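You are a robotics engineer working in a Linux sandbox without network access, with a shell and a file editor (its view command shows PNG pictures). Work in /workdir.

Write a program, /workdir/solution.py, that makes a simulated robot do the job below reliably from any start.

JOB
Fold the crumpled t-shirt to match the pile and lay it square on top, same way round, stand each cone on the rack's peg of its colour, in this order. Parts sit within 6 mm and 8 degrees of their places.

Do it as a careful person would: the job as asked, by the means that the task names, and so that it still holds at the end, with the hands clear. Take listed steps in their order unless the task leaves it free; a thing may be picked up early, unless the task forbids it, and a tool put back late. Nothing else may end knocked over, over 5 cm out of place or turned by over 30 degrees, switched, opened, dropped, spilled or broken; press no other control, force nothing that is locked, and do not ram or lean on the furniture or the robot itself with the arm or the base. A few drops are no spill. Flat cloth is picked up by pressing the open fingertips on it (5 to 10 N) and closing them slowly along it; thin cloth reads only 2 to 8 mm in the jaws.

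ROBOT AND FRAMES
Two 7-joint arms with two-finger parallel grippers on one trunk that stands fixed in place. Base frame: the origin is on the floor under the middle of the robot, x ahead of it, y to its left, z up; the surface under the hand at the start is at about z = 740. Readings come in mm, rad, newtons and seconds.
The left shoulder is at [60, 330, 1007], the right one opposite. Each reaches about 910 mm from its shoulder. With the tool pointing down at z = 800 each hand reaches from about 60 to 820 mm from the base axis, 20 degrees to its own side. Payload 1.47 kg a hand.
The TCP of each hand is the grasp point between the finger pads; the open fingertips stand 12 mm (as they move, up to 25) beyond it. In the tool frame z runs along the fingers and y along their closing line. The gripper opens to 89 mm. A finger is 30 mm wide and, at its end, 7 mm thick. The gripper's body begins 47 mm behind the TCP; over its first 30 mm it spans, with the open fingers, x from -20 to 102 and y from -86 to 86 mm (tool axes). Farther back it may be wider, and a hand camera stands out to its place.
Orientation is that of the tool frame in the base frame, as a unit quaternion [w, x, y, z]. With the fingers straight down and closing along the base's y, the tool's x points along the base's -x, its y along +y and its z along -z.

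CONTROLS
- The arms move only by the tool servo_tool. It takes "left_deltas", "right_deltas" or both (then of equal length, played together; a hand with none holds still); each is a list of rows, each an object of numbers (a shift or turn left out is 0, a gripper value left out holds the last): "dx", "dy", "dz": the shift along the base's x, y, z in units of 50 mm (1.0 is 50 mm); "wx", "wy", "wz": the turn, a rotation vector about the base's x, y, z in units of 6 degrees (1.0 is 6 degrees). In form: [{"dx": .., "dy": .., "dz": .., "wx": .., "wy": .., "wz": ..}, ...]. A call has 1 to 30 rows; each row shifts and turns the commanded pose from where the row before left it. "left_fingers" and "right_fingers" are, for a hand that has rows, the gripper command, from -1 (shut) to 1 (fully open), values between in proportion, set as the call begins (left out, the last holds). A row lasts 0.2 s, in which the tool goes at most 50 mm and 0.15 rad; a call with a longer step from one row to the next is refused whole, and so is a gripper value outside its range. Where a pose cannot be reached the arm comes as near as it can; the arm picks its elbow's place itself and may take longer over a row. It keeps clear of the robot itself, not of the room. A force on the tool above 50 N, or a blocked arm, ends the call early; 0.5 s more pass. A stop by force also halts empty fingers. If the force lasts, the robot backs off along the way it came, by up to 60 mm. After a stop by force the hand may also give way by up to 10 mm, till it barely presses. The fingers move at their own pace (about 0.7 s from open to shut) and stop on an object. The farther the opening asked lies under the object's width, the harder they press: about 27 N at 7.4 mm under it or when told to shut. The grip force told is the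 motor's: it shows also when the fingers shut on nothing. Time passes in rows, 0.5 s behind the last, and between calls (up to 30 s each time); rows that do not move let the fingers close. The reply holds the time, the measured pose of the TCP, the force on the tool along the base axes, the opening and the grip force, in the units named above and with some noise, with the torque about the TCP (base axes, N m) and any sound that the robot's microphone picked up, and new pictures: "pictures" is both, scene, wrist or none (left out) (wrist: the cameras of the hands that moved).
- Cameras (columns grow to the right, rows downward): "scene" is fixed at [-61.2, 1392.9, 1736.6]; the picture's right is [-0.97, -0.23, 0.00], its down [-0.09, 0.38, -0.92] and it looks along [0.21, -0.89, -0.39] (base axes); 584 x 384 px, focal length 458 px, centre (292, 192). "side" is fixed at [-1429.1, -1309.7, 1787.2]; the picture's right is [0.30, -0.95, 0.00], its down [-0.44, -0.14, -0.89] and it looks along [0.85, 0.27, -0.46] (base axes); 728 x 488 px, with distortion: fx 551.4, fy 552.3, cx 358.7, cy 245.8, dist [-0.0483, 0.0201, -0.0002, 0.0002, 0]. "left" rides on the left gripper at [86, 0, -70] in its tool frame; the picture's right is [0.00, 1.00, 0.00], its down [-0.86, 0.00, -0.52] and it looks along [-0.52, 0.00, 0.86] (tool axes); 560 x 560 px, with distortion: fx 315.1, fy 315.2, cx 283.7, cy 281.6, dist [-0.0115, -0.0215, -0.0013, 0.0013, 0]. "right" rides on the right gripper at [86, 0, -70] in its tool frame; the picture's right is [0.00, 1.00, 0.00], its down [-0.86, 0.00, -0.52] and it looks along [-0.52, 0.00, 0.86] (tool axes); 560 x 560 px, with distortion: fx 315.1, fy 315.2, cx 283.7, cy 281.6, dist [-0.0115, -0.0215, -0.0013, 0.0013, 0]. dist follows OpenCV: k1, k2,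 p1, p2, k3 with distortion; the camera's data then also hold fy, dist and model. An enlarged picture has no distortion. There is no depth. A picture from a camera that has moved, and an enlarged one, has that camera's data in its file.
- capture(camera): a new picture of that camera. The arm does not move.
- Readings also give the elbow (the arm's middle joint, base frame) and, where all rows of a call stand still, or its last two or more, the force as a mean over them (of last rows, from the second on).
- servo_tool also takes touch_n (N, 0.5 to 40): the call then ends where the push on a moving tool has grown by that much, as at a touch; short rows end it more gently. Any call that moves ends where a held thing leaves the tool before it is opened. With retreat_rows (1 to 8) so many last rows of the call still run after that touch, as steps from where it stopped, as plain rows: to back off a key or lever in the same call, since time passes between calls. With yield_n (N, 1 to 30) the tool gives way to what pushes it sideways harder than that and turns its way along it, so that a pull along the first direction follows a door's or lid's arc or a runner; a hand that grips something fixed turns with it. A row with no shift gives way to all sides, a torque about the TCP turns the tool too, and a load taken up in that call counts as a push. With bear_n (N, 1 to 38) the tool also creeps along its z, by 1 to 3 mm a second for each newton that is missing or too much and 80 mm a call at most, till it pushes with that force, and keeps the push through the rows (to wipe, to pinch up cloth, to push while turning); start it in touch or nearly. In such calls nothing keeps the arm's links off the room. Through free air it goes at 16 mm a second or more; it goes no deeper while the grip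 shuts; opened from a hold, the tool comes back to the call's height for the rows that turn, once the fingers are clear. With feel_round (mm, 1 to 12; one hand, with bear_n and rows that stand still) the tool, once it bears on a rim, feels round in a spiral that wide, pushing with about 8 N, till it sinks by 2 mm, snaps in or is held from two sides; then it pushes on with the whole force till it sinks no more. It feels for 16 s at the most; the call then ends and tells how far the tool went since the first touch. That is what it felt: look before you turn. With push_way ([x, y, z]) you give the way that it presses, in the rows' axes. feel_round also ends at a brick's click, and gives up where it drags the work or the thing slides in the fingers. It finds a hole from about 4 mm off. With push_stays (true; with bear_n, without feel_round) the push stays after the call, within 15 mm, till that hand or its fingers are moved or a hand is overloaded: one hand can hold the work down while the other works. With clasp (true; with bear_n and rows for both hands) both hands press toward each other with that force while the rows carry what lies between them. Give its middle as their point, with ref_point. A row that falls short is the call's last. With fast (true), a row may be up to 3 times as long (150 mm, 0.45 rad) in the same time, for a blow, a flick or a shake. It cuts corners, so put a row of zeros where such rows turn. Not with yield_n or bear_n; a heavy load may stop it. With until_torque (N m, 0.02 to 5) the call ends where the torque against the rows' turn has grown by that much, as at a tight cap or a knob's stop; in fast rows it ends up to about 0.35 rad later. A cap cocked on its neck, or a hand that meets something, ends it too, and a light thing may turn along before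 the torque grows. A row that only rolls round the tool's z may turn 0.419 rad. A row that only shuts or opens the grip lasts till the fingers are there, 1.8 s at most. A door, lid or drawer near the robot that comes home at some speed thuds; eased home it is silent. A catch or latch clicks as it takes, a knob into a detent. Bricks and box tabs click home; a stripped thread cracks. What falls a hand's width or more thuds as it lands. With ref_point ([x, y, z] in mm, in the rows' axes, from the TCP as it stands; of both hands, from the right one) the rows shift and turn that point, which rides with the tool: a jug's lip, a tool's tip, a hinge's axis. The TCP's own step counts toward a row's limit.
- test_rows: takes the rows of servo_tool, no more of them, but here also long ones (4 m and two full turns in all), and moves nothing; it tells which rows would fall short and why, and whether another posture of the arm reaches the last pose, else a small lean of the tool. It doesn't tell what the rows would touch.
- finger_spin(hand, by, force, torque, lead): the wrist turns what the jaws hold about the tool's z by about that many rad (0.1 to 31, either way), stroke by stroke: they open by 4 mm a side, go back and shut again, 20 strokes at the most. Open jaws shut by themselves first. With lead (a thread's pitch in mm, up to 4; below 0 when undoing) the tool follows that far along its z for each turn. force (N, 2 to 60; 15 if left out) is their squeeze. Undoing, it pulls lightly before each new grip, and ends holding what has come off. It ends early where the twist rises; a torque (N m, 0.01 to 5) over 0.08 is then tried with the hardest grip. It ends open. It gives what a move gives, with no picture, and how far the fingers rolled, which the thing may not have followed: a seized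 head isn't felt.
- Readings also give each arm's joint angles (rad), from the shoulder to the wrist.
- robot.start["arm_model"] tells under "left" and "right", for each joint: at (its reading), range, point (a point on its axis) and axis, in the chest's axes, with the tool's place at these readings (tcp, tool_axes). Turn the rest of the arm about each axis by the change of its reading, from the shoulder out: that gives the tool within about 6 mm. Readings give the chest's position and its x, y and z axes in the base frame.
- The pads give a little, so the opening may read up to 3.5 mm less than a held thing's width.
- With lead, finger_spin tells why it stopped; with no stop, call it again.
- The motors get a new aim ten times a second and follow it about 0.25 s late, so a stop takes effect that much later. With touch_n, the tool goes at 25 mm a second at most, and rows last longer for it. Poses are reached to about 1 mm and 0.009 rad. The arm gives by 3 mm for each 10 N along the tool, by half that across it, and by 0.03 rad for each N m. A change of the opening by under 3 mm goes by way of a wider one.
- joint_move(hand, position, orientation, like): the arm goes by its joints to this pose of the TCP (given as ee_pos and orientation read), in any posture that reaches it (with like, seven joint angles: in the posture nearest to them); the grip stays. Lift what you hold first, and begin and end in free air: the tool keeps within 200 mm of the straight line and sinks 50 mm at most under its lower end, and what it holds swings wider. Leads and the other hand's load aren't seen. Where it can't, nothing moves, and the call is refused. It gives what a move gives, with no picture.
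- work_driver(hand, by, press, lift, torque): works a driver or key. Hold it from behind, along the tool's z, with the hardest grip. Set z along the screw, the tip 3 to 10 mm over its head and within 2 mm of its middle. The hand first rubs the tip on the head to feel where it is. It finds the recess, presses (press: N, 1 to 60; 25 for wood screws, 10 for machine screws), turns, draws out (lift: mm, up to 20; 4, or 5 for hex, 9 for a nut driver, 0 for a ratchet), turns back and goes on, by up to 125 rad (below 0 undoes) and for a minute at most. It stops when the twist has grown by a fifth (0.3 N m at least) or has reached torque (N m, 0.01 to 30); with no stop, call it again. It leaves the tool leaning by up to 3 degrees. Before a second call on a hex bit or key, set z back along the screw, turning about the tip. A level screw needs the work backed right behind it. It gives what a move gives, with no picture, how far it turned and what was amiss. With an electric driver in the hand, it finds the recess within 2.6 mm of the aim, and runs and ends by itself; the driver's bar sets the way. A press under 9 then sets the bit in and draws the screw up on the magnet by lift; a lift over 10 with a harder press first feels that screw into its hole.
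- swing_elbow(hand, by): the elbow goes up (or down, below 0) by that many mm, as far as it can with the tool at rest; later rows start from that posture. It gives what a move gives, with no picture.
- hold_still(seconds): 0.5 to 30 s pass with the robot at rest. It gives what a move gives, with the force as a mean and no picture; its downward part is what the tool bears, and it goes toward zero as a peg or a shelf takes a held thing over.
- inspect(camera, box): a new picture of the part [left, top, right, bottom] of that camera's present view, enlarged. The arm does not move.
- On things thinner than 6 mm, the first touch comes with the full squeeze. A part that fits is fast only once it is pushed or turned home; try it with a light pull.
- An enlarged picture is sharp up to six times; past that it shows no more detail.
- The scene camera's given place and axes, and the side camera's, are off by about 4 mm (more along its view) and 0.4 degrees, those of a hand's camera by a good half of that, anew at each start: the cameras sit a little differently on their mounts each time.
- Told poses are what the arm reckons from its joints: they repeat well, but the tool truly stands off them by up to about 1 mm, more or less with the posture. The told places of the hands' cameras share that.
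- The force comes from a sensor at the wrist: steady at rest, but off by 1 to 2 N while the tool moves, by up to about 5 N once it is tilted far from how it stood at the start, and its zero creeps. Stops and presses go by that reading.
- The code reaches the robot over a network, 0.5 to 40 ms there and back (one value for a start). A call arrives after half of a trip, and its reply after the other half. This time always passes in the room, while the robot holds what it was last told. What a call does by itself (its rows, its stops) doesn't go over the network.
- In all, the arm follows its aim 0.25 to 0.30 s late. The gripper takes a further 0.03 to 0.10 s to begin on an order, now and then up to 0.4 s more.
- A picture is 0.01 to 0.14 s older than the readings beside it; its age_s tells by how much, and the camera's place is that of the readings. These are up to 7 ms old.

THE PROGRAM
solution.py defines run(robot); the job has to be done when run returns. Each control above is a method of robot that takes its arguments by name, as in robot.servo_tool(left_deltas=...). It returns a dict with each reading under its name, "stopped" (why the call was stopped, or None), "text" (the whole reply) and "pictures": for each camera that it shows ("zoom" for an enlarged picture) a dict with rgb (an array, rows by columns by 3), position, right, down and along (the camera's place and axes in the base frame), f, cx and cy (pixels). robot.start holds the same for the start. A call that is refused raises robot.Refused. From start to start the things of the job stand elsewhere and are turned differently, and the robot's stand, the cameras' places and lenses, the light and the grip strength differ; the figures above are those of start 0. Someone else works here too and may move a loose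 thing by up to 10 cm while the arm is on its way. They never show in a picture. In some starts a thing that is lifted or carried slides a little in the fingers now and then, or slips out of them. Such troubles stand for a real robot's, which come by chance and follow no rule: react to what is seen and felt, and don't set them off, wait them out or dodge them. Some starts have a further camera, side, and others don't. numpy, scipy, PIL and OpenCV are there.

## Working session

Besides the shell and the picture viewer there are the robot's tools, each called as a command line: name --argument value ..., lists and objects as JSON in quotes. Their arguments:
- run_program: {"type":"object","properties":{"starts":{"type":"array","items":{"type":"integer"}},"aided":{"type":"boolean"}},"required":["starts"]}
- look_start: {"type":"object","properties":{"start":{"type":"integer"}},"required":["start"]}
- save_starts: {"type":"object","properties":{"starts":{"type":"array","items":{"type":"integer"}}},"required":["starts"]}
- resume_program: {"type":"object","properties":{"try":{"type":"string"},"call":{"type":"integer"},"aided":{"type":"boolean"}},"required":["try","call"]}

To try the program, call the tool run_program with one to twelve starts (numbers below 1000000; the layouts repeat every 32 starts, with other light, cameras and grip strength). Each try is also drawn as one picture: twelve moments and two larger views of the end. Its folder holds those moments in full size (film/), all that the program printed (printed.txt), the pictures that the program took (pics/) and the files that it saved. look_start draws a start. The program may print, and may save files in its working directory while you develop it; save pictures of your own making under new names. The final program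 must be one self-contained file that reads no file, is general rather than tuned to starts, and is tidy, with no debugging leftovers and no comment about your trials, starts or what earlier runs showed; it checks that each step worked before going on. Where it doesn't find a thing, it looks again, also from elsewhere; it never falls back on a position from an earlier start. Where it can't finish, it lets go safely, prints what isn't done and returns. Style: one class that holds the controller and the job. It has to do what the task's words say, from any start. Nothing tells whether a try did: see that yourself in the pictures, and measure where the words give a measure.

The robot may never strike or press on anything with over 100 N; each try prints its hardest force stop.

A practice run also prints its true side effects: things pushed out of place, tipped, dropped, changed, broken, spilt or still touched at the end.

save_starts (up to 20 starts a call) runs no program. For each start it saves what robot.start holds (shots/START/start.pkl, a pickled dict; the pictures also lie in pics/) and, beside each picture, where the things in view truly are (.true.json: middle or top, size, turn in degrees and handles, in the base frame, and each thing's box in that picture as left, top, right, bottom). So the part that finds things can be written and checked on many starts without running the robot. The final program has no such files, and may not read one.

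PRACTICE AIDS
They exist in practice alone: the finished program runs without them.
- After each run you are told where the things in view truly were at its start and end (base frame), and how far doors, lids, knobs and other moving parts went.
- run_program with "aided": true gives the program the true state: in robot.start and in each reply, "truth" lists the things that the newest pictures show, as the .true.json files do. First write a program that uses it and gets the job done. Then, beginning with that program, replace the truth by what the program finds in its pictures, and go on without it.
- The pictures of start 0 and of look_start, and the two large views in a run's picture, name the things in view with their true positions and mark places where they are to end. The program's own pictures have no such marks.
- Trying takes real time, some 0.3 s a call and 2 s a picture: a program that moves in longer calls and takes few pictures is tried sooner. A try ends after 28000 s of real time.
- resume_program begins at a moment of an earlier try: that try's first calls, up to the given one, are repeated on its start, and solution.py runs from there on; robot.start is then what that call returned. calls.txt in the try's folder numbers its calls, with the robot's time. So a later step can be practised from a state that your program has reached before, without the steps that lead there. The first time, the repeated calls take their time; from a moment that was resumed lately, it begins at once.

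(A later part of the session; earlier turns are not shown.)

```bash
cd /workdir && cat src/40_cloth.py
```

```text
    # ---- handling cloth ----

    def pinch_pose(self, hand, point, closing, opening, camera=None, lean=0.0, slant=0.0):
        """A pose that sets both fingertips down at a point: the tool leans only about its closing line."""
        camera = free_yaw(hand, point) if camera is None else camera
        choices = []
        for turn in np.arange(-1.5, 1.51, 0.1):
            yaw = camera + wrap(2 * (closing + turn + math.pi / 2 - camera)) / 2
            if abs(yaw - free_yaw(hand, point)) > 2.8:
                continue
            for tilt in np.arange(-0.9, 0.55, 0.05):
                toward = heading(yaw) * tilt
                contact = point[:2] + unit(toward) * 10 * min(1.0, abs(tilt) / 0.2)
                pose = resting(tip_pose([*contact, point[2]], yaw, toward + heading(closing + turn) * slant, opening), opening)
                if reaches(hand, shifted(pose, dz=20)):
                    choices.append((abs(turn) + 1.3 * abs(tilt - lean), pose))
        if not choices:
            raise Trouble("the cloth is out of reach")
        return min(choices, key=lambda choice: choice[0])[1]

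    def pinch(self, poses, opening, least, squeeze):
        """Presses open fingertips on cloth and shuts them; tells which hands hold some."""
        fingers = dict.fromkeys(poses, opening)
        above = {hand: reach_pose(hand, [*(pose[:3] + tool_axes(pose)[:, 2] * 24)[:2], TABLE + 150], pose[3], pose[4:], opening)
                 for hand, pose in poses.items()}
        self.move({hand: [above[hand], shifted(pose, dz=30), pose][-1 if self.tip(hand)[2] < TABLE + 60 else 0:]
                   for hand, pose in poses.items()}, fingers=fingers)
        self.grip(fingers, rows=2, bear_n=7)
        if squeeze:
            self.move({hand: shifted(self.pose(hand), *squeeze[hand]) for hand in poses}, 60.0)
        self.grip(dict.fromkeys(poses, 0.0))
        self.move({hand: shifted(self.pose(hand), dz=14) for hand in poses}, rest=2)
        return [hand for hand in poses if self.opening(hand) > least]

    def holds_cloth(self, hand):
        return self.opening(hand) > 0.7

    def take(self, poses, opening=PINCH, least=1.3, squeeze=None):
        """Pinches cloth with each of these hands, trying again with wider fingers where one missed."""
        missed = dict(poses)
        for wider in (0.0, 6.0, 12.0):
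            held = self.pinch(missed, opening + wider, least if wider < 12 else 1.3, squeeze)
            missed = {hand: pose for hand, pose in missed.items() if hand not in held}
            if not missed:
                return
            self.grip(dict.fromkeys(missed, opening + wider + 6))
        self.let_go(poses)
        raise Trouble("the cloth was not caught")

    def carry(self, paths, speed=240.0, **options):
        """Moves held cloth and checks that it is still held."""
        reply = self.move(paths, speed, **options)
        if reply["stopped"] or not all(self.holds_cloth(hand) for hand in paths):
            self.lay_anyhow(paths)
            raise Trouble("the cloth got away")

    def lay_anyhow(self, hands):
        holding = [hand for hand in hands if self.holds_cloth(hand)]
        if holding:
            self.move({hand: reach_pose(hand, [self.edge + 300, self.lane + SIDE[hand] * 100 * (len(holding) - 1), TABLE + 90],
                                        self.pose(hand)[3]) for hand in holding})
        self.let_go(hands)

    def let_go(self, hands, way=(0.0, 0.0), opening=16.0):
        """Opens the fingers a little, strokes the cloth's edge along a way and rises."""
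        self.grip(dict.fromkeys(hands, opening))
        paths = {}
        for hand in hands:
            tip, pose = self.tip(hand), self.pose(hand)
            paths[hand] = [reach_pose(hand, tip + step, pose[3], pose[4:], opening)
                           for step in ([*way, 0.0], [*np.multiply(way, 1.3), 30.0], [*np.multiply(way, 1.3), 170.0])]
        self.move(paths, 160.0)

    # ---- spreading the shirt ----

    def drag_out(self, outline):
        """Draws the heap by a sleeve into the lane, which unravels it."""
        middle, way = outline.mean(0), heading(-0.7)
        cuffs = [(a, b) for a, b in self.straight_sides(outline, 70, 112, 0.13) if across(unit(a - b)) @ way > 0.55]
        if cuffs:
            a, b = max(cuffs, key=lambda cuff: (cuff[0] + cuff[1]) @ way)
            inward = across(unit(b - a))
            point = a + unit(b - a) * 15 + inward * 11
        else:
            point = outline[np.argmax(outline @ heading(-1.1))]
            inward = unit(middle - point)
            point = point + inward * 14
        pose = self.pinch_pose("left", np.r_[point, TABLE + 3], bearing(inward), PINCH)
        self.travel({"left": reach_pose("left", [*point, TABLE + 230], pose[3])})
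        self.take({"left": pose})
        via = np.array([max(self.pile[0][0] + 250, point[0] - 100), self.pile[0][1] - 270])
        goal = np.array([self.edge + 120, self.lane - 110])
        yaw = pose[3] + wrap(bearing(via - goal) - bearing(inward)) - self.twist
        self.carry({"left": [reach_pose("left", [*via, TABLE + self.drag_lift], (pose[3] + yaw) / 2),
                             reach_pose("left", [*(goal + unit(via - goal) * 0.7 * self.drag_lift), TABLE + self.drag_lift], yaw),
                             resting(reach_pose("left", [*goal, TABLE + 5], yaw), 0.0)]})
        self.let_go(["left"], unit(goal - via) * 20)
        return goal

    def both(self, x, y, z, span, yaw, inward):
        return {hand: resting(reach_pose(hand, [x, y + side * span / 2, z], side * yaw, (0.0, -side * inward)), 0.0)
                for hand, side in SIDE.items()}

    def carry_both(self, stations, speed=240.0, **options):
        self.carry({hand: [station[hand] for station in stations] for hand in HANDS}, speed, **options)

    def stretch(self, station, span, step, widest):
        """Draws the hands apart till the cloth between them is taut."""
        while span < widest and self.state["right_ft_force"][1] - self.state["left_ft_force"][1] < self.slack + 2.5:
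            span += step
            self.carry_both([station(span)], rest=2)
        return span

    def corner_pinch(self, hand, outline, corner, inward=None):
        if inward is None:
            inward = unit(outline[np.linalg.norm(outline - corner, axis=1) < 35].mean(0) - corner)
        return self.pinch_pose(hand, np.r_[corner + inward * 17, TABLE + 3], bearing(inward), PINCH)

    def approach(self, poses):
        self.travel({hand: reach_pose(hand, [*pose[:2], TABLE + 230], pose[3], pose[4:]) for hand, pose in poses.items()})

    def lay_by_sleeves(self, outline, near):
        """Lifts the shirt by both sleeves and lays it out away from the robot, which frees its hem."""
        corners = outline[self.corners(outline)]
        first = min(corners, key=lambda corner: np.linalg.norm(corner - near))
        second = max(corners, key=lambda corner: np.linalg.norm(corner - first) + 0.15 * corner[0])
        poses = {"right": self.corner_pinch("right", outline, first), "left": self.corner_pinch("left", outline, second)}
        self.approach(poses)
        self.take(poses)
        start, y = max(self.edge + 20, 235.0), self.wide_lane

        def hanging(span):
            return self.both(start, y - self.sweep, TABLE + 365, span, math.pi, 0.3)

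        rise = {hand: reach_pose(hand, self.tip(hand) + [0, 0, 150], self.pose(hand)[3]) for hand in HANDS}
        self.carry_both([rise, self.both(start + 130, y, TABLE + 365, 390, math.pi, 0.3), hanging(405)], rest=2)
        self.slack = self.state["right_ft_force"][1] - self.state["left_ft_force"][1]
        span = self.stretch(hanging, 410, 15, 480)
        self.carry_both([self.both(start + 60, y - self.sweep, TABLE + 290, span, math.pi, 0.3),
                         self.both(start + 370, y, TABLE + 45, span, math.pi, 0.3),
                         self.both(start + 400, y, TABLE + 8, span - 10, math.pi, 0.3)])
        self.let_go(HANDS)

    def lay_by_hem(self, left, right):
        """Lifts the shirt by its hem corners and lays it out flat with the collar next to the robot."""
        along = unit(left - right)
        inward = -across(along)
        poses = {hand: self.pinch_pose(hand, np.r_[corner - SIDE[hand] * along * 16 + inward * self.hem_depth, TABLE + 3],
                                       bearing(inward), self.hem_open, SIDE[hand] * 1.3 * math.pi)
                 for hand, corner in zip(HANDS, (left, right))}
        self.approach(poses)
        self.take(poses, self.hem_open, 2.2)
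        span = np.linalg.norm(left - right) - 32
        start, yaw = max(self.edge - 50, 200.0), 1.5 * math.pi
        end = max(self.edge + 435, start + 470)

        def hanging(span):
            return self.both(start, self.lane, TABLE + 455, span, yaw, 0.1)

        self.carry_both([self.both(start + 170, self.lane, TABLE + 170, span - 8, yaw, 0.1),
                         self.both(start + 170, self.lane, TABLE + 455, span - 12, yaw, 0.1), hanging(span - 12)], rest=2)
        self.slack = self.state["right_ft_force"][1] - self.state["left_ft_force"][1]
        span = self.stretch(hanging, span - 6, 8, 290)
        self.carry_both([self.both(start + 110, self.lane, TABLE + 385, span, yaw, 0.1),
                         self.both(end - 45, self.far_lane, TABLE + 50, span, yaw, 0.1),
                         self.both(end - 15, self.far_lane, TABLE + 12, span, yaw, 0.1),
                         self.both(end, self.far_lane, TABLE + 5, span, yaw, 0.1)])
        self.let_go(HANDS, (22.0, 0.0))
        return np.array([end + 10 - SHIRT_LENGTH, self.lane])

    def edge_poses(self, points, inward, opening=PINCH, lean=0.0, turn=0.0):
        """Poses for pinching an edge with both hands, each camera turned away from the other hand if the wrist allows."""
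        poses = {}
        for hand, point in points.items():
            free = free_yaw(hand, point)
            camera = free + wrap(bearing(points[OTHER[hand]][:2] - point[:2]) + turn / 2 - free) - turn / 2
            if abs(camera + turn / 2 - free) + abs(turn) / 2 > 2.75:
                camera -= math.copysign(math.pi, camera + turn / 2 - free)
            poses[hand] = self.pinch_pose(hand, point, bearing(inward), opening, camera, lean)
        return poses

    def lay_by_shoulders(self, outline, collar, toward):
        ends = [outline[(k + step) % len(outline)] for k, step in zip(collar, (-self.shoulder_out, self.shoulder_out))]
        inward = across(unit(ends[1] - ends[0]))
        left, right = sorted(ends, key=lambda end: -end[1])
        turn = wrap(math.pi / 2 - bearing(left - right))
        poses = self.edge_poses({"left": np.r_[left + inward * 12, TABLE + 3], "right": np.r_[right + inward * 12, TABLE + 3]}, inward, turn=turn)
        self.approach(poses)
        self.take(poses)
        span = np.linalg.norm(left - right)

        def at(x, z, span, lean=0.0):
            return {hand: resting(reach_pose(hand, [x, self.lane + side * span / 2, TABLE + z], poses[hand][3] + turn, (lean, -side * 0.15)), 0.0)
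                    for hand, side in SIDE.items()}

        rise = {hand: reach_pose(hand, self.tip(hand) + [0, 0, 150], self.pose(hand)[3]) for hand in HANDS}
        start = self.edge + 500 if toward else max(self.edge - 30, 200.0)
        lean = 0.6 if toward else 0.0
        self.carry_both([rise, at(self.edge + 250, 430, span - 10), at(start, 430, span - 6, lean)], rest=2)
        self.slack = self.state["right_ft_force"][1] - self.state["left_ft_force"][1]
        span = self.stretch(lambda span: at(start, 430, span, lean), span, 8, 290)
        self.call("capture", camera="scene")
        if toward:
            end = self.edge + 55
            self.carry_both([at(start - 20, 330, span, lean), at(end + 45, 50, span), at(end + 15, 12, span), at(end, 5, span)])
            self.let_go(HANDS, (-18.0, 0.0))
        else:
            end = max(self.edge + 430, start + 440)
            self.carry_both([at(start + 90, 350, span), at(end - 45, 50, span), at(end - 15, 12, span), at(end, 5, span)])
            self.let_go(HANDS, (18.0, 0.0))
        return np.array([end - 40, self.lane])

    # ---- folding ----

    def turn_over(self, arcs, way, layers):
        """Turns held edges over: each hand follows an arc given by its end, its height and its last lean."""
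        paths = {}
        for hand, (end, height, lean) in arcs.items():
            pose, start, paths[hand] = self.pose(hand), self.tip(hand)[:2], []
            for share in (0.2, 0.36, 0.5, 0.64, 0.78, 0.9, 1.0):
                point = start + (end - start) * (1 - math.cos(share * math.pi)) / 2
                z = TABLE + 3 + 2.0 * layers * share + height * math.sin(share * math.pi)
                paths[hand].append(resting(reach_pose(hand, [*point, z], pose[3], pose[4:] + (lean - pose[4:]) * share), 0.0))
        self.carry(paths, 200.0)
        self.let_go(arcs, way * self.stroke)

    @staticmethod
    def in_frame(frame, points, side=1.0):
        return (points - frame[0]) @ np.array([frame[1], across(frame[1]) * side]).T

    @staticmethod
    def from_frame(frame, point, side=1.0):
        return frame[0] + frame[1] * point[0] + across(frame[1]) * side * point[1]

    def fold_side(self, hand, frame, seen, goal, height, layers, lean, roll=False):
        """Folds a side inward, taking one of its points from where it is seen to a goal."""
        outward = across(frame[1]) * SIDE[hand]
        point = np.r_[self.from_frame(frame, seen, SIDE[hand]), TABLE + 3]
        if roll:
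            pose = self.pinch_pose(hand, point, bearing(frame[1]), PINCH, SIDE[hand] * 1.5 * math.pi, -0.5)
        else:
            pose = self.pinch_pose(hand, point, bearing(outward), PINCH)
        self.approach({hand: pose})
        self.take({hand: pose})
        self.turn_over({hand: (self.from_frame(frame, goal, SIDE[hand]), height, outward * lean)}, -outward, layers)

    def sleeve_end(self, outline, frame, side):
        """The point, in the shirt's frame, by which to take a sleeve."""
        flat = self.in_frame(frame, outline, side)
        sleeve = flat[(flat[:, 0] > 60) & (flat[:, 0] < 215)]
        tip = sleeve[np.argmax(sleeve[:, 1] - 0.25 * abs(sleeve[:, 0] - 125))]
        inward = unit(unit(flat[np.linalg.norm(flat - tip, axis=1) < 35].mean(0) - tip) + [0.0, -1.0])
        return tip + inward * 15

    def spread_sleeves(self, outline, frame):
        ends = {hand: self.sleeve_end(outline, frame, side) for hand, side in SIDE.items()}
        poses = {hand: self.pinch_pose(hand, np.r_[self.from_frame(frame, ends[hand], side), TABLE + 3], bearing(across(frame[1])), PINCH)
                 for hand, side in SIDE.items()}
        self.approach(poses)
        self.take(poses)

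        def at(share, z=14.0):
            return {hand: resting(reach_pose(hand, [*self.from_frame(frame, ends[hand] + share * ([127.0, 229.0] - ends[hand]), side), TABLE + z],
                                             poses[hand][3]), 0.0) for hand, side in SIDE.items()}

        self.carry_both([at(0.0)], rest=2)
        self.slack = self.state["right_ft_force"][1] - self.state["left_ft_force"][1]
        share = self.stretch(at, 0.25, 0.25, 0.99)
        self.carry_both([at(share, 4.0)])
        self.let_go(HANDS, opening=24.0)

    def fold_sleeve(self, hand, outline, frame):
        seen = self.sleeve_end(outline, frame, SIDE[hand])
        radius = seen[1] - self.half_fold
        self.fold_side(hand, frame, seen, (seen[0] - self.skew * radius, self.half_fold - radius - self.extra_pull), self.arc * radius,
                       4 if hand == "left" else 6, self.fold_lean)

    def fold_hem_corner(self, hand, outline, frame):
        flat = self.in_frame(frame, outline, SIDE[hand])
        tip = flat[np.argmax(flat @ [1.0, 0.8])]
        radius = SHIRT_WIDTH / 2 - 12 - self.half_hem
        self.fold_side(hand, frame, tip - [18, 12], (SHIRT_LENGTH - 24, self.half_hem - radius), self.corner_arc * radius, 3, self.corner_lean, self.roll)

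    def fold_across(self, outline, frame, aside, fold, depth):
        """Folds the strip's end that lies farthest along the frame back over the rest."""
        flat = self.in_frame(frame, outline)
        sides = {hand: side * np.sign(frame[1][0]) for hand, side in SIDE.items()}
        held = {hand: flat[abs(flat[:, 1] - side * aside) < 6][:, 0].max() - depth for hand, side in sides.items()}
        points = {hand: np.r_[self.from_frame(frame, (held[hand], aside), side), TABLE + 6] for hand, side in sides.items()}
        poses = self.edge_poses(points, frame[1], 30.0, 0.25)
        self.approach(poses)
        self.take(poses, 30.0)
        self.turn_over({hand: (self.from_frame(frame, (2 * fold - held[hand], aside), side), self.hem_arc * (held[hand] - fold),
                               (frame[1] * (frame[1][0] > 0) - across(frame[1]) * side) * 0.25) for hand, side in sides.items()}, -frame[1], 9)

    @staticmethod
    def edge_hold(hand, point, inward, roll, pitch=0.0):
        """The pose that holds a side edge, the fingers rolled inward and pitched forward as far as the reach allows."""
        outward = unit(np.subtract(point[:2], SHOULDER[hand][:2]))
        yaw = SIDE[hand] * math.pi + wrap(2 * (bearing(inward) - math.pi / 2)) / 2
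        axes = tool_axes([0, 0, 0, yaw, *(inward * roll)])
        yaw, lean = attitude(Rotation.from_rotvec([*(inward * SIDE[hand] * pitch), 0.0]).as_matrix() @ axes, yaw)
        for share in np.arange(0.0, 1.01, 0.04):
            pose = tip_pose(point, yaw, lean + share * (outward * 1.1 - lean))
            if stretch_of(hand, pose) < 630.0:
                return pose
        return shifted(pose, *(outward * min(0.0, 646.0 - stretch_of(hand, pose))))

    def pile_path(self, held, length):
        """Stations that take the folded shirt, hanging by points in its own frame, down onto the pile."""
        centre, ahead = self.pile
        drop = length / 2 + held["left"][0]

        def at(back, z):
            return {hand: self.edge_hold(hand, [*self.from_frame(self.pile, held[hand] - [back, 0]), PILE_TOP + z],
                                         -SIDE[hand] * across(ahead), self.pack_roll, self.pack_pitch) for hand in HANDS}

        return [at(drop + self.overshoot, drop + 30), at(drop * 0.8, drop * 0.85), at(drop * 0.45, drop * 0.6), at(12, 55), at(0, self.pack_z)]

    def lay_on_pile(self, outline, way):
        """Lifts the folded shirt by the corners of its collar end and lays it on the pile."""
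        flat = self.in_frame((np.zeros(2), way), outline)
        top, fold = flat[:, 0].max(), np.percentile(flat[:, 0], 8)
        body = flat[(flat[:, 0] > fold + 25) & (flat[:, 0] < top - 35)][:, 1]
        middle = np.array([(top + fold) / 2, (np.percentile(body, 75) + np.percentile(body, 25)) / 2])
        frame = (self.from_frame((np.zeros(2), way), middle), way)
        flat = flat - middle
        u = top - middle[0] - self.pack_back
        depth = self.pack_open / 2 - 7
        held = {hand: np.array([u, side * ((flat[abs(flat[:, 0] - u) < 15][:, 1] * side).max() - depth)]) for hand, side in SIDE.items()}
        inward = {hand: -side * across(way) for hand, side in SIDE.items()}
        poses = {hand: self.pinch_pose(hand, np.r_[self.from_frame(frame, held[hand]), TABLE + 4], bearing(inward[hand]), self.pack_open,
                                       SIDE[hand] * math.pi, slant=self.pack_slant) for hand in HANDS}
        self.approach(poses)
        self.take(poses, self.pack_open, 2.2, self.pack_squeeze and {hand: inward[hand] * self.pack_squeeze for hand in HANDS})
        held = {hand: held[hand] - [0, side * self.pack_squeeze] for hand, side in SIDE.items()}
        drop = u + (top - fold) / 2

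        def at(back, z, roll):
            return {hand: self.edge_hold(hand, [*self.from_frame(frame, held[hand] - [back, 0]), z], inward[hand], roll) for hand in HANDS}

        path = self.pile_path(held, top - fold)
        self.carry_both([at(drop * 0.15, TABLE + drop * 0.55, 0.4), at(drop * 0.7, PILE_TOP + drop + 25, self.pack_roll), path[0]], 160.0, rest=3, pictures="scene")
        self.carry_both(path[1:], 110.0, rest=1)
        self.grip(dict.fromkeys(HANDS, self.pack_release))
        out = {hand: np.r_[side * across(self.pile[1]) * (30 + self.pack_squeeze), 0.0] for hand, side in SIDE.items()}
        self.move({hand: [shifted(self.pose(hand), *out[hand]), shifted(self.pose(hand), *out[hand] * 1.6 + [0, 0, 60]),
                          self.edge_hold(hand, self.tip(hand) + out[hand] * 2 + [0, 0, 170], -unit(out[hand][:2]), 0.3)] for hand in HANDS}, 100.0)

    def pat(self, hand, points, z):
        poses = [reach_pose(hand, [*point, z + 45], SIDE[hand] * math.pi, opening=36.0) for point in points]
        self.approach({hand: poses[0]})
        for pose in poses:
            self.move({hand: [pose, shifted(pose, dz=-30)]}, fingers={hand: 36.0})
            self.grip({hand: 36.0}, bear_n=4)
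            self.move({hand: pose})
```

```bash
cd /workdir && cat exp/common.py exp/e11.py exp/dbg.py
```

```text
import pickle
def save(j, name, pic=None, centre=None, marks=(), half=300, z=743):
    pic = pic or j.lastpic
    centre = np.round(centre if centre is not None else [j.edge + 270, j.lane])
    top = j.top_view(pic, centre, half, z).copy()
    for p in marks:
        cv2.circle(top, tuple((p - centre + half)[::-1].astype(int).tolist()), 1, (255, 0, 0))
    cv2.imwrite(name + '.png', top[::-1, ::-1, ::-1])
    t = truth(j)
    log('==', name, t and {k: t[k] for k in ('centre', 'lies_open', 'top_z')})
_look = Job.look_at
def _look_dbg(self, *a, **k):
    self.lastpic = _look(self, *a, **k)
    return self.lastpic
Job.look_at = _look_dbg
def survey(j):
    T = list(j.state['truth'])
    j.edge = 200.0
    r = j.travel({'left': np.array([520, 350, 1190, math.pi, 0.27, 0]), 'right': np.array([520, -450, 1190, -math.pi, 0.27, 0])}, pictures='wrist')
    T += j.state['truth']
    first = r['pictures']['left']
    top = j.top_view(first, np.array([480., 350]), 420, PILE_TOP)
    spots = sorted([np.argwhere(b).mean(0) + [60, -70] for b in j.blobs(j.teal(top), 8000)], key=lambda p: p[0])
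    pic = j.look_at(spots[0], hand='left')
    j.pile = j.pile_in(pic, spots[0])
    j.edge = j.front_edge(pic, j.pile[0][1] - 200)
    j.lane = j.pile_box(0)[:, 1].min() - 250
    rack = [t for t in T if 'rack' in t['name']][0]
    a = math.radians(rack['yaw']); ry = rack['centre'][1] + max(abs(math.sin(a)) * 62 + abs(math.cos(a)) * 102, abs(math.sin(a)) * 102 + abs(math.cos(a)) * 62)
    j.wide_lane = float(np.clip(ry + 270, j.lane + 30, j.lane + 85))
    j.far_lane = max(j.lane, ry + 200)
    log('pile', j.pile, 'edge', j.edge, 'lane', j.lane, j.wide_lane, j.far_lane)
    return first
STARTS = {5: [481, 430], 8: [457, 350], 9: [369, 164], 11: [350, 471], 14: [420, 408], 22: [417, 324], 2: [428, 299], 17: [453, 357], 30: [378, 578], 12: [430, 485], 24: [494, 258], 13: [417, 111]}
def side_view(j, name):
    j.travel({'left': reach_pose('left', [j.pile[0][0], j.pile[0][1] - 240, 860], 0.5 * math.pi, (0, 0.45))})
    cv2.imwrite(name + '.png', j.call('capture', camera='left')['pictures']['left']['rgb'][::-1, ::-1, ::-1][100:400, 130:430])
def run(robot):
    j = Job(robot)
    first = survey(j)
    var = int(np.argmin([np.linalg.norm(j.pile[0] - p) for p in STARTS.values()]))
    pick = lambda *v: v[var % len(v)]
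    j.drag_lift, j.twist, j.sweep = 200, 1.3, pick(50, 70)
    j.hem_depth, j.hem_open = pick((8, 24), (11, 30), (8, 24), (9, 30))
    j.half_fold, j.half_hem = 97, pick(86, 90)
    j.skew = pick(0.1, 0.0, 0.1)
    j.extra_pull = pick(0, 0, 0, 12, 12, 12)
    j.arc = 0.7
    j.corner_arc, j.corner_lean, j.roll = 0.8, 0.7, 0
    j.hem_arc = pick(0.65, 0.55)
    j.pack_open = pick(36, 44, 44)
    j.pack_slant = pick(0.22, 0.22, 0.35, 0.35)
    j.pack_squeeze = pick(0, 0, 0, 12, 12, 12)
    j.pack_back = pick(50, 56)
    j.pack_roll = pick(0.7, 0.7, 0.7, 0.7, 1.0)
    j.pack_pitch = pick(0.0, 0.4, 0.4)
    j.overshoot, j.pack_z, j.pack_release = 10, 16, pick(20, 28)
    patting = pick(0, 1, 1, 0)
    log('variant', var, {k: v for k, v in vars(j).items() if k.startswith(('pack', 'hem', 'extra', 'half', 'skew'))}, patting)
    try:
        o = j.shirt_in(first)
        goal = j.drag_out(j.find_shirt(o.mean(0)))
        o = j.find_shirt(goal + [220, 170]); save(j, 'b_drag', centre=(o.min(0) + o.max(0)) / 2, marks=o[j.corners(o)])
        spot = [j.edge + 255, j.lane]
        for attempt in range(2):
            j.lay_by_sleeves(o, goal)
            o = j.find_shirt(spot); save(j, 'c_lay1' + 'b' * attempt, marks=o[j.corners(o)])
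            hems = j.straight_sides(o, 270, 325)
            if hems: break
            goal = o[np.argmin(o[:, 1])]
        else:
            raise Trouble('no hem')
        left, right = min(hems, key=lambda h: h[0][0] + h[1][0])
        collar = j.lay_by_hem(left, right)
        o = j.find_shirt(spot)
        frame = j.fit_shirt(o, collar, 0.0)
        save(j, 'd_lay2', marks=frame[0] + resampled(SHIRT, 8) @ np.array([frame[1], across(frame[1])]))
        box = frame[0] + resampled(np.array([[0, -94], [0, 94], [429, 94], [429, -94]]), 10) @ np.array([frame[1], across(frame[1])])
        log('frame', frame)
        j.fold_lean, j.stroke = pick(0.4, 0.9, 0.9, 0.4, 0.9), pick(18, 35)
        for h in HANDS: j.fold_sleeve(h, o, frame)
        o = j.find_shirt(spot); save(j, 'e_half', marks=box)
        j.stroke = 18
        for h in HANDS: j.fold_hem_corner(h, o, frame)
        o = j.find_shirt(spot); save(j, 'f_sides', marks=box)
        if patting:
            j.pat('right', [j.from_frame(frame, p) for p in ((135, 0), (105, 30), (105, -30))], TABLE + 15)
            o = j.find_shirt(spot); save(j, 'f_pat', marks=box)
        j.fold_across(o, (frame[0], -frame[1]), 70, -230, 19)
        mid = frame[0] + frame[1] * 355
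        o = j.shirt_in(j.look_at(mid), TABLE + 14); save(j, 'g_pack', marks=box, centre=mid, half=170, z=754)
        j.lay_on_pile(o, frame[1])
        marks = resampled(j.pile_box(0)[[0, 2, 6, 4], :2], 10)
        j.look_at(j.pile[0], hand='left'); save(j, 'h_pile', centre=j.pile[0], half=170, z=PILE_TOP + 14, marks=marks)
        side_view(j, 'i_side')
    except Trouble as e:
        log('TROUBLE', e); print(e)

import time as _time
_T0 = _time.time()
_LOG = open('log.txt', 'w')
def log(*a):
    print(*a, file=_LOG, flush=True)
_call = Job.call
def _dbg_call(self, control, **a):
    t = _time.time()
    r = _call(self, control, **a)
    self.ncall = getattr(self, 'ncall', 0) + 1
    if control != 'test_rows':
        n = max([len(v) for k, v in a.items() if k.endswith('deltas')] + [0])
        s = '#%d %s%d t%.0f' % (self.ncall, control[:2], n, self.state['time'])
        for h in HANDS:
            if h + '_deltas' in a or a.get('hand') == h:
                p = self.pose(h)
                s += ' | %s %.0f,%.0f,%.0f y%.0f l%.0f,%.0f w%.1f F%.0f,%.0f,%.0f J%.1f,%.1f,%.1f' % (h[0].upper(), *p[:3], *np.degrees(p[3:]), self.opening(h), *self.state[h + '_ft_force'], *self.state[h + '_joint angles'][:3])
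        extra = [l for l in r['text'].split('\n') if not l.startswith(('time', 'left_', 'right_', 'chest', 'left joints', 'right joints')) and 'it has an f' not in l]
        log(s, 'STOP ' + str(r['stopped'])[:90] if r['stopped'] else '', [e.replace(' hand out of reach, approached as far as the arm can', ' SHORT')[:100] for e in extra if not e.startswith(('stop', 'taken'))] or '')
    return r
Job.call = _dbg_call
def truth(j, name='teal t-shirt'):
    for t in j.state.get('truth', []):
        if t['name'] == name:
            return t
```

```bash
cd /workdir && cat dev/grid.py; ls runs | sed 's/_start.*//' | uniq -c; ls runs/016_start8; nproc; which gcc g++ cc clang; python3 -c "import numba" ; python3 -c "import mujoco"
```

```text
import sys,cv2,numpy as np,glob,os
# grid.py RUNPREFIX size name... : one row per start (T=1 env: one column per start)
runs=sorted(sum([glob.glob('/workdir/runs/'+p+'*') for p in sys.argv[1].split(',')],[]),key=lambda r:(r.split('/')[-1][:3],len(r),r)); size=int(sys.argv[2]); rows=[]
for run in runs:
    ims=[]
    for n in sys.argv[3:]:
        fs=sorted(glob.glob(f'{run}/pics/{n}.png')+glob.glob(f'{run}/{n}.png')+glob.glob(f'{run}/{n}.jpg'))
        for f in fs or [None]:
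            o=np.zeros((size,size,3),np.uint8)
            if f:
                im=cv2.imread(f); s=size/max(im.shape[:2]); im=cv2.resize(im,None,fx=s,fy=s,interpolation=cv2.INTER_AREA if s<1 else cv2.INTER_CUBIC)
                o[:im.shape[0],:im.shape[1]]=im[:size,:size]; cv2.putText(o,run.split('start')[-1]+' '+os.path.basename(f)[:-4],(3,14),0,0.5,(0,255,255),1)
            ims.append(o)
    rows.append(ims)
n=max(map(len,rows)); rows=[r+[np.zeros((size,size,3),np.uint8)]*(n-len(r)) for r in rows]
if os.environ.get('C'):
    c=int(os.environ['C']); f=sum(rows,[]); f+=[np.zeros((size,size,3),np.uint8)]*(-len(f)%c); rows=[f[i:i+c] for i in range(0,len(f),c)]
elif os.environ.get('T'): rows=list(zip(*rows))
out=np.vstack([np.hstack(r) for r in rows]); cv2.imwrite('/workdir/dev/v.jpg',out,[1,90]); print(out.shape)
      1 002
      1 004
      1 005
      2 006
      6 007
     12 008
     12 009
      6 010
     12 011
     12 012
     12 013
     12 014
      5 015
     12 016
b_drag.png
c_lay1.png
c_lay1b.png
calls.txt
film
film.png
log.txt
pics
printed.txt
solution.py
2which: no gcc in (/usr/local/sbin:/usr/local/bin:/usr/sbin:/usr/bin:/sbin:/bin)
which: no g++ in (/usr/local/sbin:/usr/local/bin:/usr/sbin:/usr/bin:/sbin:/bin)
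which: no cc in (/usr/local/sbin:/usr/local/bin:/usr/sbin:/usr/bin:/sbin:/bin)
which: no clang in (/usr/local/sbin:/usr/local/bin:/usr/sbin:/usr/bin:/sbin:/bin)
Traceback (most recent call last):
  File "<string>", line 1, in <module>
    import numba
ModuleNotFoundError: No module named 'numba'
```

View /workdir/dev/v.jpg

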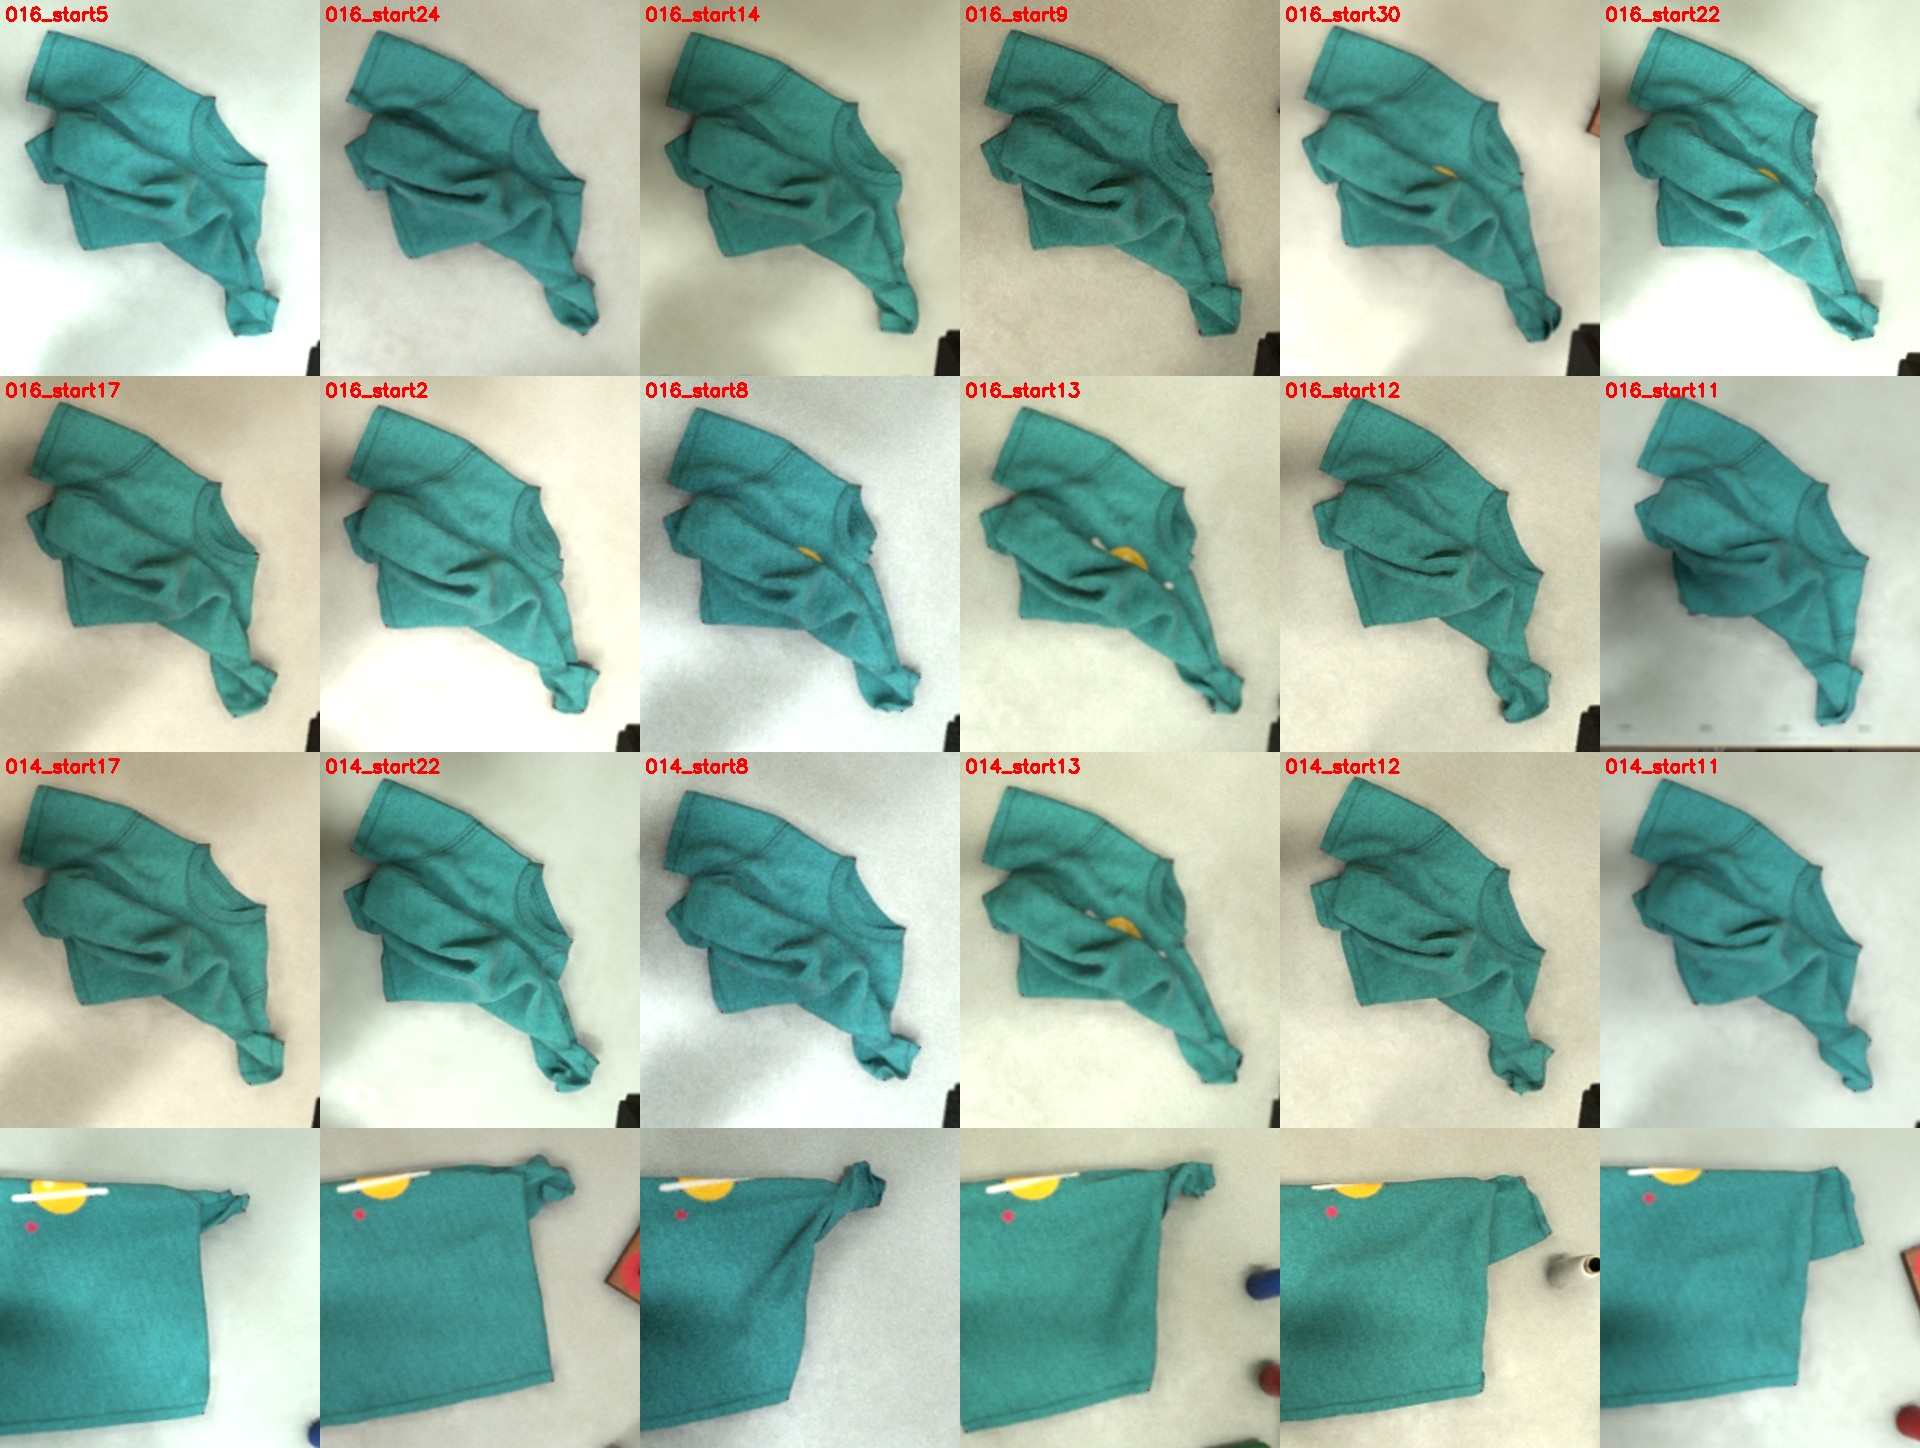

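```bash
cd /workdir && for r in runs/014_start{2,5,9,13,24} runs/016_start{11,24,30}; do echo -n "$r: "; grep '^==' $r/log.txt | sed -E "s/== ([a-z_0-9]+) .*'top_z': ([0-9.]+).*/\1=\2/" | tr '\n' ' '; echo; done; grep -c . runs/014_start24/calls.txt; for s in 2 5 9 13 24; do grep -B1 'g_pack' runs/014_start$s/log.txt | head -1 | cut -c1-60; done; ls runs/014_start5; python3 dev/grid.py 014_start2,014_start5,014_start9,014_start13 300 d_lay2 'd_spread*' e_half f_sides g_pack h_pile
```

```text
runs/014_start2: b_drag=797.0 c_lay1=770.0 d_lay2=770.0 d_spread=764.0 e_half=781.0 f_sides=776.0 g_pack=787.0 h_pile=865.0 
runs/014_start5: b_drag=804.0 c_lay1=770.0 d_lay2=775.0 d_spread=765.0 e_half=779.0 f_sides=779.0 g_pack=786.0 h_pile=860.0 
runs/014_start9: b_drag=798.0 c_lay1=773.0 d_lay2=771.0 d_spread=765.0 e_half=783.0 f_sides=781.0 g_pack=791.0 h_pile=854.0 
runs/014_start13: b_drag=800.0 c_lay1=783.0 d_lay2=776.0 d_spread=764.0 e_half=789.0 f_sides=788.0 g_pack=785.0 h_pile=861.0 
runs/014_start24: b_drag=798.0 c_lay1=777.0 d_lay2=776.0 e_half=782.0 f_sides=777.0 g_pack=785.0 h_pile=859.0 
runs/016_start11: b_drag=799.0 c_lay1=767.0 c_lay1b=765.0 d_lay2=772.0 e_half=783.0 f_sides=783.0 g_pack=783.0 h_pile=841.0 
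runs/016_start24: b_drag=797.0 c_lay1=768.0 d_lay2=771.0 e_half=782.0 f_sides=781.0 f_pat=781.0 g_pack=791.0 h_pile=845.0 
runs/016_start30: b_drag=799.0 c_lay1=773.0 d_lay2=772.0 e_half=781.0 f_sides=781.0 g_pack=789.0 h_pile=857.0 
112
#114 ca0 t235  
#112 ca0 t219  
#111 ca0 t216  
#110 ca0 t225  
#95 ca0 t187  
b_drag.png
c_lay1.png
calls.txt
d_lay2.png
d_spread.png
e_half.png
f_sides.png
film
film.png
g_pack.png
h_pile.png
i_side.png
log.txt
pics
printed.txt
solution.py
(1800, 1800, 3)
```

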